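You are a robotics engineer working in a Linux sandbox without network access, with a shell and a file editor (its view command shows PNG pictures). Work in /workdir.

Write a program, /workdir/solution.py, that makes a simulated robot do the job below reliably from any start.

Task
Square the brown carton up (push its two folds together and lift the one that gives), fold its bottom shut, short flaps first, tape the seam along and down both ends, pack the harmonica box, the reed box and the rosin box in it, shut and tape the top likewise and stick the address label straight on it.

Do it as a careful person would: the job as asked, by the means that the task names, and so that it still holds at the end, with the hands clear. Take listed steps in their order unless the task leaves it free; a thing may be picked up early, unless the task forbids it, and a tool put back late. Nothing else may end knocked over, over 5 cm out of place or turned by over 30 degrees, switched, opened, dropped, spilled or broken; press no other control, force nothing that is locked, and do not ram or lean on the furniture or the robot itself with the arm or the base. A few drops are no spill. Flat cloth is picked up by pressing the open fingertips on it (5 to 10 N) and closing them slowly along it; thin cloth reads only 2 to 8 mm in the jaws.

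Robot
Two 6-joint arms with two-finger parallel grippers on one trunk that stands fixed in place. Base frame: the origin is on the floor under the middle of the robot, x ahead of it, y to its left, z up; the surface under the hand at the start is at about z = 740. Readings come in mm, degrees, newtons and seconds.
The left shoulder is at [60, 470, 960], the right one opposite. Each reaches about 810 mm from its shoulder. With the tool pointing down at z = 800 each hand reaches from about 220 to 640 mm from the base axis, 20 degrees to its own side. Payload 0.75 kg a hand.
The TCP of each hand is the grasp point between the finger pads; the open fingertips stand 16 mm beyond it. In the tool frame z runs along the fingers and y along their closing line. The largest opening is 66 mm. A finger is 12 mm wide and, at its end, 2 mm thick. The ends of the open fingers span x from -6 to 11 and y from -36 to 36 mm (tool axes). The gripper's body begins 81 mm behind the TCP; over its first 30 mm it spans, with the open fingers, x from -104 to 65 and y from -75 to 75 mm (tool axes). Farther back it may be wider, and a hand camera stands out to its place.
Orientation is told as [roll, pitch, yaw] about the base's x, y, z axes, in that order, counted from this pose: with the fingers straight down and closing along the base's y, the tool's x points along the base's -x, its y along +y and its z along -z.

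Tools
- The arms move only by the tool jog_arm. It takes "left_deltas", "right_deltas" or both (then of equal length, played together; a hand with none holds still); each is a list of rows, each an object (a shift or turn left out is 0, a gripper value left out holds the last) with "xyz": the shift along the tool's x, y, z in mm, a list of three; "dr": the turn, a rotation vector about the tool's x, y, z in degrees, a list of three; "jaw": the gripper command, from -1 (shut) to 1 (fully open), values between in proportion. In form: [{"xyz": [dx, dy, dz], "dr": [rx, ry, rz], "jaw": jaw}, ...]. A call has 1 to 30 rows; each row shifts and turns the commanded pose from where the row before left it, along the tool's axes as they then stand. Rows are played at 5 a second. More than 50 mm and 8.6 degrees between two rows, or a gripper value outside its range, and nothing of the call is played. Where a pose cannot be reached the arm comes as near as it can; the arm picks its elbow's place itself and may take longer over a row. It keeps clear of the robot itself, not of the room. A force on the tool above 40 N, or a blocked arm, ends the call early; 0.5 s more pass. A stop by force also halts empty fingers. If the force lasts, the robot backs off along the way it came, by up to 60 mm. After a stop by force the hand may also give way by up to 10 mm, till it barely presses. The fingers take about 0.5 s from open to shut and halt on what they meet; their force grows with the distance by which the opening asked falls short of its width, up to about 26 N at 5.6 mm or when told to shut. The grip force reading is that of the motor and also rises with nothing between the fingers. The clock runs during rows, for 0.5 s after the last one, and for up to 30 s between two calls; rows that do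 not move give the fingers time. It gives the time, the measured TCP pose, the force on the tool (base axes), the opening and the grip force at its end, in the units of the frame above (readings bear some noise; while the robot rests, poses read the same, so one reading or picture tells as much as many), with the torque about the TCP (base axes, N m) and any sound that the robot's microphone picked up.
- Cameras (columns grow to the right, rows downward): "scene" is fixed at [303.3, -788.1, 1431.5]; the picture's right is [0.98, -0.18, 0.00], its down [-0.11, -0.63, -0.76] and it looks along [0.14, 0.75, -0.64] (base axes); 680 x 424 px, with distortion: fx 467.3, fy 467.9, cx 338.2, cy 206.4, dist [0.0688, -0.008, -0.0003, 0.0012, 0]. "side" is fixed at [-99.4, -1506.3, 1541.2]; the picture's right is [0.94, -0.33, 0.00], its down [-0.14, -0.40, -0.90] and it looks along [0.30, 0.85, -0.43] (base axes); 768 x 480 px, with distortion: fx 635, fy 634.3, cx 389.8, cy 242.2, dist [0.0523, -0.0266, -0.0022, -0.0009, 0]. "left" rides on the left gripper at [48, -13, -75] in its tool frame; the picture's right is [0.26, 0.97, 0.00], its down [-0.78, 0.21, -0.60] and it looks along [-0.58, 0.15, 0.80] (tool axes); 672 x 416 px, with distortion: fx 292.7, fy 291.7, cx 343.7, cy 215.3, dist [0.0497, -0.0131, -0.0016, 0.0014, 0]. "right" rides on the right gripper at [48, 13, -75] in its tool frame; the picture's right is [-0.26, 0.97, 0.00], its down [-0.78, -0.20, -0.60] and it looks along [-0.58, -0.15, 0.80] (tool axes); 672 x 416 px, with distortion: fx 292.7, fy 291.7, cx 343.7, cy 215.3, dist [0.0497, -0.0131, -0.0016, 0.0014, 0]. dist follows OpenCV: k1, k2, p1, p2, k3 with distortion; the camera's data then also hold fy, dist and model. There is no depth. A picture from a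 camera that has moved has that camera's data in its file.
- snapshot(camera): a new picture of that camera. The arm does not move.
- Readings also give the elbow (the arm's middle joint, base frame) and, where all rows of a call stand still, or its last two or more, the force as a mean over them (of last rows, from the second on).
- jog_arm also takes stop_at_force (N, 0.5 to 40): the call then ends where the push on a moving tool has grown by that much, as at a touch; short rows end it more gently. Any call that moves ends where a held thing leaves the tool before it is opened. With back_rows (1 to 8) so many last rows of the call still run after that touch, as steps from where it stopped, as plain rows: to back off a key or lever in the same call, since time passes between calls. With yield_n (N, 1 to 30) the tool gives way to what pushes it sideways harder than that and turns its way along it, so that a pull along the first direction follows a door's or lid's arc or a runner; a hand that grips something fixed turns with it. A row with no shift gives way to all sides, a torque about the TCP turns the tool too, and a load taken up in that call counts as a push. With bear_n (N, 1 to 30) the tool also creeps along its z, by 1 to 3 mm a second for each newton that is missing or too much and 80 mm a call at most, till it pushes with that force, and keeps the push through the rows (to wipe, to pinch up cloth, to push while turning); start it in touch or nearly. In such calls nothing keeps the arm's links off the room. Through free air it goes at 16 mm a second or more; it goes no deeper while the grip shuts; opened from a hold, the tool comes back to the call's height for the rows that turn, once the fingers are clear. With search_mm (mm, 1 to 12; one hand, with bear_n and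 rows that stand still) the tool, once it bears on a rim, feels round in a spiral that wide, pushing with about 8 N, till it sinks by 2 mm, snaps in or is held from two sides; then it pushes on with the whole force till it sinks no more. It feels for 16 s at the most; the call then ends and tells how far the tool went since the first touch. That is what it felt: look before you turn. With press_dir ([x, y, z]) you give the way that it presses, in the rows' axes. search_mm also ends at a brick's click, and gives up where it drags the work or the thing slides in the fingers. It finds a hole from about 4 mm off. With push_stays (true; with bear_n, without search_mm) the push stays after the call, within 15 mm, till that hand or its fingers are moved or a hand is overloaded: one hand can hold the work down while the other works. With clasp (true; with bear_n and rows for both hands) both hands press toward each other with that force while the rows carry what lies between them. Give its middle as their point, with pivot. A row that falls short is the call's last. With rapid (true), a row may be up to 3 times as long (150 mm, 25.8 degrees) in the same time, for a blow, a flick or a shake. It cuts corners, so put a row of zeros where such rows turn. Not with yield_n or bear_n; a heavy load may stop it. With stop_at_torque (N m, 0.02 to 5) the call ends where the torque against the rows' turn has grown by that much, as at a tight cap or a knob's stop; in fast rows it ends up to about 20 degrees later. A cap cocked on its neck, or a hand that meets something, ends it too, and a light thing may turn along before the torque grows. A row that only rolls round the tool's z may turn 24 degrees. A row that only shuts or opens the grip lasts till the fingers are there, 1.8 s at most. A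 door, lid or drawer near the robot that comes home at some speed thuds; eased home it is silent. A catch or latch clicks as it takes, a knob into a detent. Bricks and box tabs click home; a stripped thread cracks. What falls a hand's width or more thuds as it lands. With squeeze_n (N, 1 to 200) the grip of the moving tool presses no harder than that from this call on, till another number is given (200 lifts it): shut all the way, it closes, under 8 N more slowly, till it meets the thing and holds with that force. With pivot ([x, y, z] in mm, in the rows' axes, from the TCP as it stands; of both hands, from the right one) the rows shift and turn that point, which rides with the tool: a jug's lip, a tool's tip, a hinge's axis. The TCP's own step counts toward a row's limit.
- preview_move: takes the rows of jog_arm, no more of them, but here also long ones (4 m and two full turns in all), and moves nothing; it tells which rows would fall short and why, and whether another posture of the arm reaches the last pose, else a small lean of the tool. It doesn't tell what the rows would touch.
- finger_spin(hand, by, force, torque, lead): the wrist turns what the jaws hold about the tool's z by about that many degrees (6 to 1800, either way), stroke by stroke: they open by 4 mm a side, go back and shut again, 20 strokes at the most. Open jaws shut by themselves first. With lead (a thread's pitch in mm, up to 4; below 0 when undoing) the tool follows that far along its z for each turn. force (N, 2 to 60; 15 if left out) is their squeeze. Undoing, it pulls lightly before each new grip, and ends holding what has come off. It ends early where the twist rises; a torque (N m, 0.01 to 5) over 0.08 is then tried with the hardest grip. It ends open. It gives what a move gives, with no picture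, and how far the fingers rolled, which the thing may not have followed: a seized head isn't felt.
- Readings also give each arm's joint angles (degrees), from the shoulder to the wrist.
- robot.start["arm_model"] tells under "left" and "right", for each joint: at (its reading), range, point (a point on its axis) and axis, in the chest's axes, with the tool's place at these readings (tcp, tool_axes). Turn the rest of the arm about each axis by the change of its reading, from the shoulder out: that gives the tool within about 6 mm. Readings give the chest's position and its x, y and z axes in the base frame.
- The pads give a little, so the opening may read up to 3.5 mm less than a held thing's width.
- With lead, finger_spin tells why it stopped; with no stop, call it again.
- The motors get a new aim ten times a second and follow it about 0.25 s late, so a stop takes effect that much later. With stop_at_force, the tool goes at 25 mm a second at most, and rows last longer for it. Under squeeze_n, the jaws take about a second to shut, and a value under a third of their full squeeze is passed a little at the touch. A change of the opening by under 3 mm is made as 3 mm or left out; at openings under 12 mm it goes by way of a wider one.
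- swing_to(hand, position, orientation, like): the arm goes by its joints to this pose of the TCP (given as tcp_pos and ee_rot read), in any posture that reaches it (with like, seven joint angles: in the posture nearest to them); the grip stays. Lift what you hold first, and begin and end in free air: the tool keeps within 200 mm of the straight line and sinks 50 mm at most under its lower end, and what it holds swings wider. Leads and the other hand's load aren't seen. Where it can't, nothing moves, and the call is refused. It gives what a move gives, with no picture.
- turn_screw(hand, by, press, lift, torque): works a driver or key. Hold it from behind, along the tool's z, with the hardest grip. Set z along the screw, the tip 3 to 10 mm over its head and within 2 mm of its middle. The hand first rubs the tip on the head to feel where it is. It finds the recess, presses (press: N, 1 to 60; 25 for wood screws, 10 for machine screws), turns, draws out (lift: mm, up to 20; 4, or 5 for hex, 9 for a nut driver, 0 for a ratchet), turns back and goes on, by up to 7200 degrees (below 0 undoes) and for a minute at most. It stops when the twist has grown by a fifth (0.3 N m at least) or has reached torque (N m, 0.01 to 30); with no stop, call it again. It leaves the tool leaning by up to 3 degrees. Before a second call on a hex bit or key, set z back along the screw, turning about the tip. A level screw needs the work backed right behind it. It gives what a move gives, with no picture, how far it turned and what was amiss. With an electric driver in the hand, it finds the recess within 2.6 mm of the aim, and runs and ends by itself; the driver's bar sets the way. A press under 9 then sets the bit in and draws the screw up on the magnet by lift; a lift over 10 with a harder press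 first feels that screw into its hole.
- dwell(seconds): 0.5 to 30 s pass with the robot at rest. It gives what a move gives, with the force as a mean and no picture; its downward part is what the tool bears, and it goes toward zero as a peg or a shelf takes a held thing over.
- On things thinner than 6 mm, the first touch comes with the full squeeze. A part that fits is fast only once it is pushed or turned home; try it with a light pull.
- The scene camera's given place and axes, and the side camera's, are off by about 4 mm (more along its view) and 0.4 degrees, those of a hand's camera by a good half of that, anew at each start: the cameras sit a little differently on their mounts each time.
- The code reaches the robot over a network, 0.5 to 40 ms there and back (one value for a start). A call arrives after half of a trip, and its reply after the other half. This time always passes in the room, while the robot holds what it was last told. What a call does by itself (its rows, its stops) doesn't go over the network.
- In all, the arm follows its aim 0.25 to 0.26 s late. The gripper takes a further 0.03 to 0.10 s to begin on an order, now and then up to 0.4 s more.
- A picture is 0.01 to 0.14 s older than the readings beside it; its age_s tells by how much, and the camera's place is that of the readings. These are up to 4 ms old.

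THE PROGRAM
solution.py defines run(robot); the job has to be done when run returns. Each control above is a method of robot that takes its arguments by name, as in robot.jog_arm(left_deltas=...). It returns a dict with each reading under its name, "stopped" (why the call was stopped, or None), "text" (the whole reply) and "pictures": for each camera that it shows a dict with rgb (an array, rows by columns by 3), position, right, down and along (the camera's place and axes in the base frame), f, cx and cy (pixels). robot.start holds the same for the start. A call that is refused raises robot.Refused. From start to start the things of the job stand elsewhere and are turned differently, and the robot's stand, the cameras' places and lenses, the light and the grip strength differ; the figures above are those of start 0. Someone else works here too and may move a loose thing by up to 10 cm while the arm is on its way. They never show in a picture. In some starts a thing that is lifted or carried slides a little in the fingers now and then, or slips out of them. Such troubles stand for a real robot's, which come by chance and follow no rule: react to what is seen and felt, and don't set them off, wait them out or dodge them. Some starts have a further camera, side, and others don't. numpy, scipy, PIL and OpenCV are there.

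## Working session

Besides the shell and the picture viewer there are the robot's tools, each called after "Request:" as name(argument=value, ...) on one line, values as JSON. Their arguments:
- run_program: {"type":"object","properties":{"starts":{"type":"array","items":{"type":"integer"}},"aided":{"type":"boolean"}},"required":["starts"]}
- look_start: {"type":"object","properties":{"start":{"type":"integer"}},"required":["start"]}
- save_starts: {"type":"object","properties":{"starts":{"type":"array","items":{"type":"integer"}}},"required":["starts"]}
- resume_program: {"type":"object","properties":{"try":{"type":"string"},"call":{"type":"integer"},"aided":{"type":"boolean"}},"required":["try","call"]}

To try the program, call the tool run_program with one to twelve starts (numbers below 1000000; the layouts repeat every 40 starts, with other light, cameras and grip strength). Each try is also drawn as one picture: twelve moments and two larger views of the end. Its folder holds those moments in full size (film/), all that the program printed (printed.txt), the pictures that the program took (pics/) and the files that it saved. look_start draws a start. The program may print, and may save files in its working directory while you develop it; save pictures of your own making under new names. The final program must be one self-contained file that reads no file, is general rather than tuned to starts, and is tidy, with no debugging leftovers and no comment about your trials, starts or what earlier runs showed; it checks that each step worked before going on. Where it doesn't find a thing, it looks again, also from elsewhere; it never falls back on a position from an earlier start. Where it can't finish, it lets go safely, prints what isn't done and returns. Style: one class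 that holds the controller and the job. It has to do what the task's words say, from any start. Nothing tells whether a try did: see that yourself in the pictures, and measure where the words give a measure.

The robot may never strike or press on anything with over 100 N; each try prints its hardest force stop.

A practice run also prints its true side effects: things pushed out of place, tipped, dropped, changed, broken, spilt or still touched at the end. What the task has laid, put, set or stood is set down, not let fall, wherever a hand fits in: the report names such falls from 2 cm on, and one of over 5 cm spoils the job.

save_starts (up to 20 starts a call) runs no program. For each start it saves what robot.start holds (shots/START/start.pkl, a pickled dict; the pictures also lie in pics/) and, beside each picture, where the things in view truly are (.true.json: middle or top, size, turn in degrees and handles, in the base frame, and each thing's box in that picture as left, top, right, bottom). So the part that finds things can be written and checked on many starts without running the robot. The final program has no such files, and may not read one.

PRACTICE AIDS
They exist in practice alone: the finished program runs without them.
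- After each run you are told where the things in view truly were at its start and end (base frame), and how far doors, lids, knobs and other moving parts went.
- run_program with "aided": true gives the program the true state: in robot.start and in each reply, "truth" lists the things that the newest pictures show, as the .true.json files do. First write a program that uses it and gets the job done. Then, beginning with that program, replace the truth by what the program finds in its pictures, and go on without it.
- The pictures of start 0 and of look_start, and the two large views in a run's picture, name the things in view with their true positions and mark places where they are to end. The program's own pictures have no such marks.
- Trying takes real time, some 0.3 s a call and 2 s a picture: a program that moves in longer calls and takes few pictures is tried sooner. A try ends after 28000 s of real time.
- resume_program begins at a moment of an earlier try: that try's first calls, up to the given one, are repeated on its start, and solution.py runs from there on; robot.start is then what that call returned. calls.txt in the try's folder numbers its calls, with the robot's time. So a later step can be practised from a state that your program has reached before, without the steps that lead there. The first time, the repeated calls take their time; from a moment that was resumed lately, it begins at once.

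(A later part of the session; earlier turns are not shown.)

View /workdir/work/c1.png

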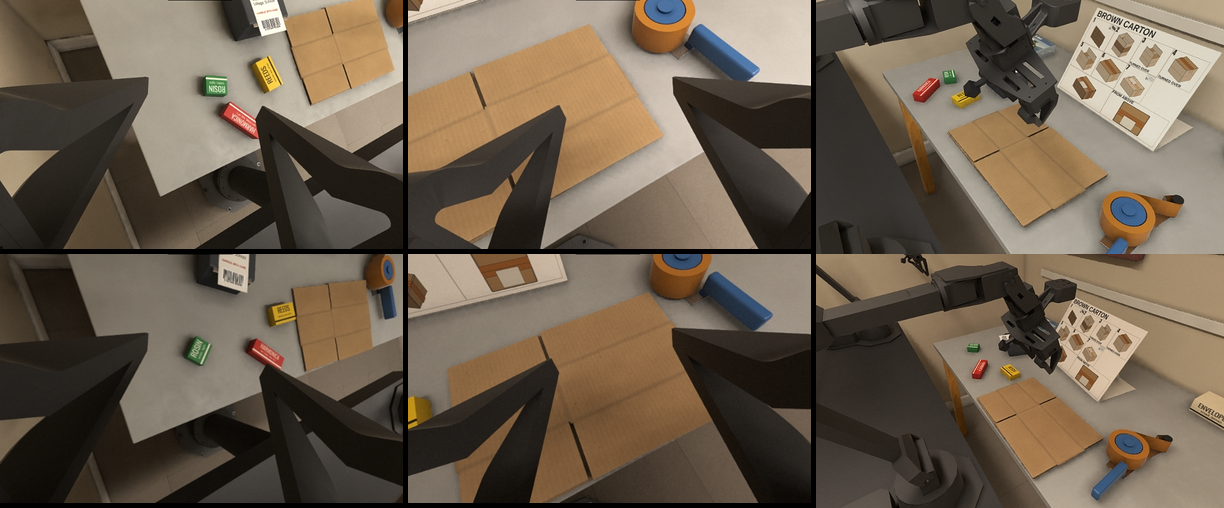

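```bash
cd /workdir; wc -l work/src/*.py; ls work
```

```text
    53 work/src/00_head.py
   238 work/src/10_geom.py
   109 work/src/11_moves.py
   153 work/src/12_shapes.py
   312 work/src/20_ctl.py
   127 work/src/30_see.py
   167 work/src/35_survey.py
   139 work/src/40_plan.py
    67 work/src/50_square.py
    34 work/src/52_stand.py
    61 work/src/55_clasp.py
   137 work/src/58_pack.py
    92 work/src/60_fold.py
   105 work/src/70_tape.py
   100 work/src/80_label.py
   119 work/src/90_job.py
  2013 total
__pycache__
base.py
bot.py
bot_old.py
build.sh
c1.png
c2.png
c3.png
cal1.py
cal2.py
cal3.py
cal4.py
cal5.py
cal6.py
case.py
design.py
dev.py
dev_v1.py
dry.py
dryall
ed.py
edge.py
film.py
geo.pkl
gunx.py
inhand.py
lay.py
lay2.py
lay3.py
layouts.pkl
lg
m1.png
m2.png
maps.py
mont.py
pic.py
rect.py
sag.py
sec
see.py
sq.py
src
src_v1
src_v2
src_v3
surv_0.pkl
surv_10.pkl
surv_14.pkl
surv_19.pkl
surv_2.pkl
surv_20.pkl
surv_21.pkl
surv_25.pkl
surv_36.pkl
surv_39.pkl
surv_6.pkl
surv_8.pkl
t1.py
top40.py
tr.py
trk.py
views.pkl
```

```bash
cd /workdir; cat work/src/00_head.py work/src/10_geom.py work/src/11_moves.py
```

```text
"""Squares a flat carton, tapes its bottom, packs three boxes, tapes its top and labels it."""
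import contextlib
import itertools
import math
import re
from types import SimpleNamespace

import cv2
import numpy as np
from scipy.sparse.csgraph import dijkstra
from scipy.spatial.transform import Rotation

JOB = ("square the carton", "fold the short bottom flaps", "tape the bottom", "turn the carton over", "pack the reed box",
       "pack the harmonica box", "pack the rosin box", "fold the short top flaps", "tape the top", "lay the label on",
       "press the label down")
# Lengths are in mm, angles in degrees. A pose is a pair (position, axes as columns).
TABLE = 740.0
LEFT, RIGHT = HANDS = ("left", "right")
SIDE, OTHER = {LEFT: -1, RIGHT: 1}, {LEFT: RIGHT, RIGHT: LEFT}
SHOULDER = {LEFT: np.array([60.0, 470, 960]), RIGHT: np.array([60.0, -470, 960])}
UPPER_ARM, FOREARM, HAND, ELBOW_OFFSET = 305.9, 300.0, 199.8, 11.31
LIMITS = np.array([[-175.0, 175], [-104, 70], [2, 178], [-175, 175], [-105, 126], [-175, 175]])
FRICTION_LAG = np.array([0.27, 0.5, 0.48, 0.15, 0.15, 0.33])
SOFTNESS = np.array([0.8, 0.32, 0.31, 0.7, 0.4, 2.5])  # degrees that a joint gives for each N m
FLANGE = np.array([[0.0, 0, 1], [0, 1, 0], [-1, 0, 0]])
DOWN = np.diag([-1.0, 1, -1])
UP = np.array([0.0, 0, 1])
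ORIGIN = np.zeros(3), np.eye(3)
OPENING = 66.0
# Half sizes of the squared carton: along its seam, across it, up its walls and up to the edges of its open flaps.
LENGTH, BREADTH, WALL, TALL = 123.5, 88.5, 50.5, 137.0
UPRIGHT = 102.5  # the height of its walls' tops when it stands on its shut bottom
LABEL_PLACE = 40  # how far from the seam the label's middle is to lie
ITEMS = {"reed box": (85, 52, 26), "harmonica box": (115, 40, 30), "rosin box": (55, 45, 28)}
ITEM_COLOURS = {"reed box": "yellow", "harmonica box": "red", "rosin box": "green"}
# The tape gun in its own frame, x from its handle to its nose: its roller's middle, and all of it as balls.
ROLLER = np.array([141.5, -49.5, 0])
GUN = np.array([(x, -16.5, 0, 19) for x in (-140, -110, -80)] + [(38, 9.5, 0, 58), (100, -30, 0, 32), (141.5, -49.5, 0, 27)])
GUN_BOXES = (((-84, -16.5, -7), (138, 24, 44)), ((38, 9.5, 0), (104, 104, 54)), ((118, -28, 0), (72, 68, 58)))
FEEDER_BOXES = (((27, 0, -38), (122, 122, 76)), ((-44, 0, 0), (28, 78, 4)))  # in the label's frame
# Colours, after division by the table's: the direction and the length of (red - green, green - blue).
HUES = {"brown": (50, 0.3), "red": (8, 0.65), "yellow": (76, 0.75), "green": (142, 0.42), "blue": (237, 0.43)}
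CELL = 6
GRID = np.stack(np.meshgrid(np.arange(100.0, 860, CELL), np.arange(-800.0, 560, CELL), indexing="ij"), axis=2)
# How far an arm's joints and shoulder may be off their readings, and the places and axes of fixed and hand cameras.
ARM_SPREAD = np.array([0.8, 0.3, 0.35, 2.5, 1.5, 2.6, 4, 1.2, 1.6])
SKEW_SPREAD = np.array([[4, 4, 8, 0.4, 0.4, 0.4], [1.6, 1.6, 3.5, 0.2, 0.2, 0.15]])
# Joint angles: at rest, and those from which the hand cameras survey the table with the wrists turned in many ways.
REST = np.array([0.0, -30, 115, 0, 70, 0])
SURVEY = {LEFT: ((72, 18, 71, -38, 67, -122), (71, 30, 49, -51, 104, -137), (51, 20, 97, 98, 28, 14), (37, 46, 42, 42, 90, -33),
                 (13, 21, 92, 84, 62, 101), (-7, 8, 88, 51, 99, 29), (-6, -16, 116, 42, 56, 131)),
          RIGHT: ((67, 34, 58, -24, 101, 100), (76, 7, 104, -54, 86, -85), (56, -5, 140, -74, 62, -67), (-18, 12, 130, 71, 88, -11),
                  (-48, -1, 97, 53, 90, 103), (-57, -27, 134, 56, 61, 91), (-35, -23, 108, -1, 77, -139))}


def vec(*values):
    return np.array(values, float)


def unit(v):
    return np.asarray(v, float) / np.linalg.norm(v)


def sin(angle):
    return math.sin(math.radians(angle))


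def cos(angle):
    return math.cos(math.radians(angle))


def wrap(angle, period=360):
    return (angle + period / 2) % period - period / 2


def heading(v):
    return math.degrees(math.atan2(v[1], v[0]))


def rx(a):
    return np.array([[1, 0, 0], [0, cos(a), -sin(a)], [0, sin(a), cos(a)]])


def ry(a):
    return np.array([[cos(a), 0, sin(a)], [0, 1, 0], [-sin(a), 0, cos(a)]])


def rz(a):
    return np.array([[cos(a), -sin(a), 0], [sin(a), cos(a), 0], [0, 0, 1]])


def turn(rotvec):
    return cv2.Rodrigues(np.radians(np.asarray(rotvec, float)))[0]


def turn_between(a, b):
    """The rotation vector that takes axes a to axes b, told in a."""
    return np.degrees(Rotation.from_matrix(a.T @ b).as_rotvec())


def lean(azimuth, tilt, roll=0):
    """Tool axes that point down, leaned by tilt toward azimuth and rolled about the fingers."""
    return rz(azimuth) @ ry(-tilt) @ DOWN @ rz(roll)


def tip_at(point, axes):
    """The pose that puts the shut fingertips over a point, their lowest corner at its height."""
    low = min(axes[2] @ vec(x, y, 16) for x in (-5, 9) for y in (-2, 2))
    middle = axes @ vec(2, 0, 16)
    return np.asarray(point, float) - vec(middle[0], middle[1], low), axes


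def touching(point, axes, toward):
    """The pose in which the shut fingertips, coming toward a face, meet it at a point."""
    corner = vec(2, 0, 16) + np.clip(5 * axes.T @ toward, -1, 1) * (7, 2, 0)
    return point - axes @ corner, axes


def give(hand, q, force, point):
    """How far the soft joints turn under a force on a point of the tool."""
    (tcp, axes), elbow, wrist, joints = linkage(hand, q)
    levers = tcp + axes @ point - np.array([SHOULDER[hand]] * 2 + [elbow] + [wrist] * 3)
    return SOFTNESS * np.sum(np.cross(levers / 1000, force) * joints, axis=1)


def pressing(hand, pose, force, point=(0, 0, 16)):
    """The pose to aim at so that the soft arm, held at this pose, pushes with this force at a point of the tool."""
    for q in inverse(hand, pose):
        return forward(hand, q + give(hand, q, force, point))
    return pose


def shifted(pose, by):
    return pose[0] + by, pose[1]


def backed(pose, by):
    """The pose drawn back along the fingers."""
    return shifted(pose, -by * pose[1][:, 2])


def placed(frame, pose):
    """A pose that is told in a frame, in the frame's own terms."""
    return frame[0] + frame[1] @ pose[0], frame[1] @ pose[1]


def seen_from(frame, pose):
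    """A pose as it is told in a frame."""
    return (pose[0] - frame[0]) @ frame[1], frame[1].T @ pose[1]


def camera_pose(picture):
    axes = np.column_stack([picture["right"], picture["down"], picture["along"]])
    return vec(*picture["position"]), Rotation.from_matrix(axes).as_matrix()


def linkage(hand, q):
    """TCP pose, elbow, wrist and the axes of the six joints."""
    s = SIDE[hand]
    waist = rz(s * q[0])
    elbow = SHOULDER[hand] + UPPER_ARM * (waist @ ry(q[1] + ELBOW_OFFSET))[:, 2]
    fore = waist @ ry(q[1] + q[2] - 90)
    wrist = elbow + FOREARM * fore[:, 0]
    bent = fore @ rx(s * q[3]) @ ry(q[4])
    axes = bent @ rx(s * q[5]) @ FLANGE
    joints = [s * UP, waist[:, 1], waist[:, 1], s * fore[:, 0], bent[:, 1], s * bent[:, 0]]
    return (wrist + HAND * axes[:, 2], axes), elbow, wrist, joints


def forward(hand, q):
    return linkage(hand, q)[0]


def inverse(hand, pose):
    """The joint angles, within their limits, that reach a pose: none, one or two sets."""
    s = SIDE[hand]
    w = pose[0] - HAND * pose[1][:, 2] - SHOULDER[hand]
    reach, out = np.linalg.norm(w), math.hypot(w[0], w[1])
    if not 120 < reach < UPPER_ARM + FOREARM - 1:
        return []
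    upper = math.degrees(math.atan2(out, w[2])
                         - math.acos((UPPER_ARM ** 2 + reach ** 2 - FOREARM ** 2) / (2 * UPPER_ARM * reach)))
    slope = math.degrees(math.atan2(UPPER_ARM * cos(upper) - w[2], out - UPPER_ARM * sin(upper)))
    m = (rz(heading(w)) @ ry(slope)).T @ pose[1] @ FLANGE.T
    bend = math.degrees(math.acos(min(1, max(-1, m[0, 0]))))
    first, last = heading((-m[2, 0], m[1, 0])), heading((m[0, 2], m[0, 1]))
    arm = (s * heading(w), upper - ELBOW_OFFSET, slope + 90 - upper + ELBOW_OFFSET)
    both = (vec(*arm, s * first, bend, s * last), vec(*arm, s * wrap(first + 180), -bend, s * wrap(last + 180)))
    return [q for q in both if slack(q) >= 0]


def slack(q):
    """How far the joints are from their limits."""
    return min((q - LIMITS[:, 0]).min(), (LIMITS[:, 1] - q).min())


def legs(a, b):
    """The way between two sets of joint angles, split so that the forearm doesn't roll while the wrist is straight."""
    if a[4] * b[4] >= 0:
        return [(a, b)]
    straight = a + (b - a) * a[4] / (a[4] - b[4])
    first, last = (straight + (end - straight) * min(1, 12 / abs(end[4])) * (1, 1, 1, 0, 1, 1) for end in (a, b))
    return [(a, first), (first, last), (last, b)]


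def strides(hand, a, b):
    """Joint angles from a to b in steps that fit a row."""
    tcps = np.array([forward(hand, q)[0] for q in np.linspace(a, b, 5)])
    d = np.abs(b - a)
    n = math.ceil(max(4 * np.linalg.norm(np.diff(tcps, axis=0), axis=1).max() / 35,
                      (d[0] + abs((b - a)[1:3].sum()) + d[3:].sum()) / 8, d.max() / 7, 1))
    return list(np.linspace(a, b, n + 1)[1:])


def sag(hand, q):
    """How far the arm's own weight bends each of its soft joints."""
    (tcp, axes), elbow, wrist, joints = linkage(hand, q)
    mass = tcp - axes @ vec(30, 0, 100)
    arms = [(elbow + wrist + mass) / 3 - SHOULDER[hand], (wrist + mass) / 2 - elbow] + [mass - wrist] * 3
    levers = [(j[1] * a[0] - j[0] * a[1]) / 1000 for j, a in zip(joints[1:], arms)]
    return vec(0, *levers) * (0, 3.0, 2.1, 4.5, 2.2, 2.5)


def distance(a, b):
    """The least distance between two sets of balls (x, y, z, radius)."""
    return (np.linalg.norm(a[:, None, :3] - b[:, :3], axis=2) - a[:, 3:] - b[:, 3]).min()


def part(ways, first, last=None):
    return {hand: poses[first:last] for hand, poses in ways.items()}


def block(middle, size, yaw=0):
    """An obstacle, which is a list of upright boxes."""
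    return [(vec(*middle), rz(yaw), vec(*size) / 2)]


def blocks(frame, *boxes):
    """An obstacle made of boxes (middle, size) that are told in a frame."""
    return [(frame[0] + frame[1] @ middle, frame[1], vec(*size) / 2) for middle, size in boxes]


def room_between(balls, boxes):
    """The least distance between balls (x, y, z, radius) and boxes."""
    if not boxes:
        return math.inf
    middles, axes, halves = (np.array(parts) for parts in zip(*boxes))
    out = np.abs((balls[:, :3] - middles[:, None]) @ axes) - halves[:, None]
    return (np.linalg.norm(np.maximum(out, 0), axis=2) + np.minimum(out.max(axis=2), 0) - balls[:, 3]).min()


def carried(frame, balls):
    """Balls that are told in a frame, in the frame's own terms."""
    return np.column_stack([frame[0] + balls[:, :3] @ frame[1].T, balls[:, 3]])


def level(x, y, z, yaw):
    return vec(x, y, z), rz(yaw)


def yaw_of(frame):
    return heading(frame[1][:, 0])


def between(start, end, count):
    """So many frames from start to end, both included."""
    return [(start[0] + share * (end[0] - start[0]), start[1] @ turn(share * turn_between(start[1], end[1])))
            for share in np.linspace(0, 1, count)]


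def apart(a, b):
    """How far two frames are from each other on the table, and by how much they are turned."""
    return vec(np.linalg.norm((a[0] - b[0])[:2]), abs(wrap(yaw_of(a) - yaw_of(b))))


def lattice(xs, ys, zs, radius=4):
    return np.array([(*p, radius) for p in itertools.product(xs, ys, zs)], float)


def rim_of(length, breadth, heights):
    """Points round a rectangle of these half sizes, as balls."""
    xs, ys = (np.linspace(-half, half, int(half / 14) + 2) for half in (length, breadth))
    return np.vstack([lattice(xs, ys[[0, -1]], heights, 0), lattice(xs[[0, -1]], ys, heights, 0)])


# The gripper as balls (x, y, z, radius) in the tool frame.
GRIPPER = np.vstack([
    lattice((-16, 16), np.linspace(-72, 72, 7), (-77, -96)), lattice((-113, -88, -64), (-20, 20), (-97, -134)),
    lattice((48, 62), (-28, 0, 28), (-74, -89)), lattice((-24, 26), (-26, 26), (-48,)),
    lattice((-8,), (0,), (-112,), 34), lattice((0,), (0,), (-145, -175, -205), 37)])
FINGER = np.array([(2, 1, 10, 6), (2, 5, -6, 11), (2, 11, -26, 17)], float)
# The right hand's poses in the gun's frame.
TAPING_GRASP = vec(-38, -16.5, -3), lean(0, 40, 180)
MOVING_GRASPS = [(vec(-38, -16.5, -3), lean(0, tilt, roll)) for tilt, roll in ((33, 0), (45, 180), (20, 0), (45, 0), (33, 180))]


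def taping(top, grasp, force=5):
    """The right hand's poses for a strip of tape: up the right end, to the seam's middle, on down the left end, and for
    the cut. Each is told by the roller's x along the seam and z over the flaps, the gun's pitch and the push."""
    def rolling(x, z, pitch, along=0, down=0):
        axes = ry(pitch) @ rx(90)
        pose = placed(placed(top, (vec(x, 0, z) - axes @ ROLLER, axes)), grasp)
        return pressing(RIGHT, pose, top[1] @ vec(along, 0, -down), (ROLLER - grasp[0]) @ grasp[1])

    end = LENGTH + 11  # the pushes on the ends aim deeper, as the gun gives in the fingers
    stretches = ([(end + 30, -47, 88), (end, -47, 88), (end - 4, -47, 88, -force), (end - 4, -5, 88, -force)],
                 [(end, 4, 86, -2.5), (end - 7, 15, 84), (LENGTH - 12, 14, 80, 0, 3), (LENGTH - 25, 14, 80, 0, 7), (5, 14, 80, 0, 7)],
                 [(20 - LENGTH, 14, 66, 0, 7), (-LENGTH - 4, 13, 56, 0, 3), (-end - 9, 6, 45), (-end - 7, -6, 36),
                  (9 - end, -10, 31, force + 0.5), (9 - end, -48, 31, force + 0.5)],
                 [(-end - 2, -48, 48), (-end - 10, -48, 66), (-end - 60, -40, 70), (-end - 60, 50, 70)])
    return [[rolling(*step) for step in steps] for steps in stretches]


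# ---- The hands' poses for squaring, told from the flat carton's left fold: x along it, y away from the carton

LEFT_FOLD = level(-205, 0, 0, 90)
TUBE = level(-85, 0, BREADTH, 0)  # the squared carton's middle, told from the flat one's
SHIFT = 45  # how far the opening carton is slid to the right, away from the left hand


def stop(roll, push=0.35, slid=0, back=0, up=0):
    """The left fingertips on the table against the left fold."""
    return tip_at((-14 * push, 2 - 10 * push - slid + back, up - 4), lean(-85, 33 + slid / 3.5, roll))


def poke(angle, push, back=0, up=0):
    """The right fingertips' corner against the right fold, which is raised by angle."""
    tool = lean(np.interp(angle, (10, 45), (65, 80)), np.interp(angle, (10, 50), (40, 45)))
    return tip_at((-6 * push, -240 - 171 * cos(angle) + 26 * push * cos(angle / 2) - back,
                   171 * sin(angle) - 26 * push * sin(angle / 2) + up - 0.5), tool)


def fork(roll, angle, slid=0, push=0.35, back=0, up=0):
    """The open right fingers astride the raised fold."""
    tool = lean(90, 18, roll)
    lower = vec(0, -240 - slid - 170 * cos(angle) - 3 * sin(angle) + 20 * cos(max(angle, 72)) / sin(max(angle, 72)),
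                170 * sin(angle) - 14)
    upright = np.interp(angle, (70, 82), (0, 1))
    press = (1 - upright) * 26 * push * vec(-0.2, cos(angle / 2), -0.35 * sin(angle / 2)) + upright * vec(0, 1, -7)
    return lower + press + vec(0, 33 * cos(18) - back, 33 * sin(18) + up) - tool @ vec(2, 0, 16), tool


def stopping(roll):
    return [stop(roll, 0, 0, 12, 40), stop(roll, 0, 0, 12, 4), stop(roll, 0, SHIFT, 0, 4)]


def poking():
    return [poke(0, 0, 12, 70), poke(0, 0, 10), poke(30, 0), poke(65, 0)]


def forking(roll, angle=14):
    return [fork(roll, angle, 0, 0, 30, 70), fork(roll, angle, 0, 0, 25, 8), fork(roll, 45), fork(roll, 70),
            fork(roll, 70, SHIFT), fork(roll, 100, SHIFT), fork(roll, 138, SHIFT)]


DRAG_HOLDS = list(itertools.product((0, 13), (0, 90, -90, 180)))  # the pads only grip if the fingers stand this steeply


# ---- The left hand's poses on the carton's flaps, and either hand's on the label

def on_tube(box, along, tilt, roll, back=0):
    """Pinching a long flap of the open tube by its free edge; box is the tube's middle, with z toward that end."""
    tool = lean(0, tilt, roll)
    flap = placed(box, (vec(0, BREADTH - 2, WALL), rx(-8)))
    return placed(flap, (vec(along, 0, TALL - WALL - 11) - back * tool[:, 2], tool))


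TUBE_HOLDS = [(*spot, roll) for spot in ((-55, 50), (-70, 40), (-70, 30), (-85, 50)) for roll in (0, 180)]


def on_flap(top, side, angle, tilt, roll, back=0):
    """Pinching the near (-1) or the far (1) long flap, which is turned in by angle: by its left edge, or steeply from above."""
    flap = placed(top, (vec(0, side * (BREADTH - 1.75), 0), rx(side * angle)))
    if tilt < 55:
        return placed(flap, backed((vec(-70, 0, 74), lean(0, tilt, roll)), back))
    return placed(flap, (vec(-LENGTH + 14 - back, 0, 64), lean(0, tilt, roll)))


def on_label(label, pinch, tilt, back=0, up=0):
    """Pinching the label: pinch is the fingertips' x and y on it, the way that they point, and the hand's roll."""
    x, y, azimuth, roll = pinch
    tool = lean(azimuth, tilt, roll)
    return placed(label, (vec(x, y, up) - back * rz(azimuth)[:, 0] - tool @ vec(2, 0, 16), tool))


def pinch_of(grasp):
    """The pinch by which a hand holds the label, from its pose in the label's frame."""
    return *(grasp[0] + grasp[1] @ (2, 0, 16))[:2], heading(grasp[1][:, 2]), math.copysign(90, grasp[1][2, 1])


def peeling(label, pinch, tilt):
    return [on_label(label, pinch, tilt, *step) for step in ((34, 25), (24, 0), (0, 0), (0, 30), (24, 100))]


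def label_place(top, hand, side):
    return placed(top, level(0, LABEL_PLACE * side, 0, 90 + 90 * SIDE[hand]))


def laying(label, pinch):
    return [on_label(label, pinch, 60, *step) for step in ((0, 120), (0, 100), (0, 12), (0, 8), (40, 8), (70, 90))]
```

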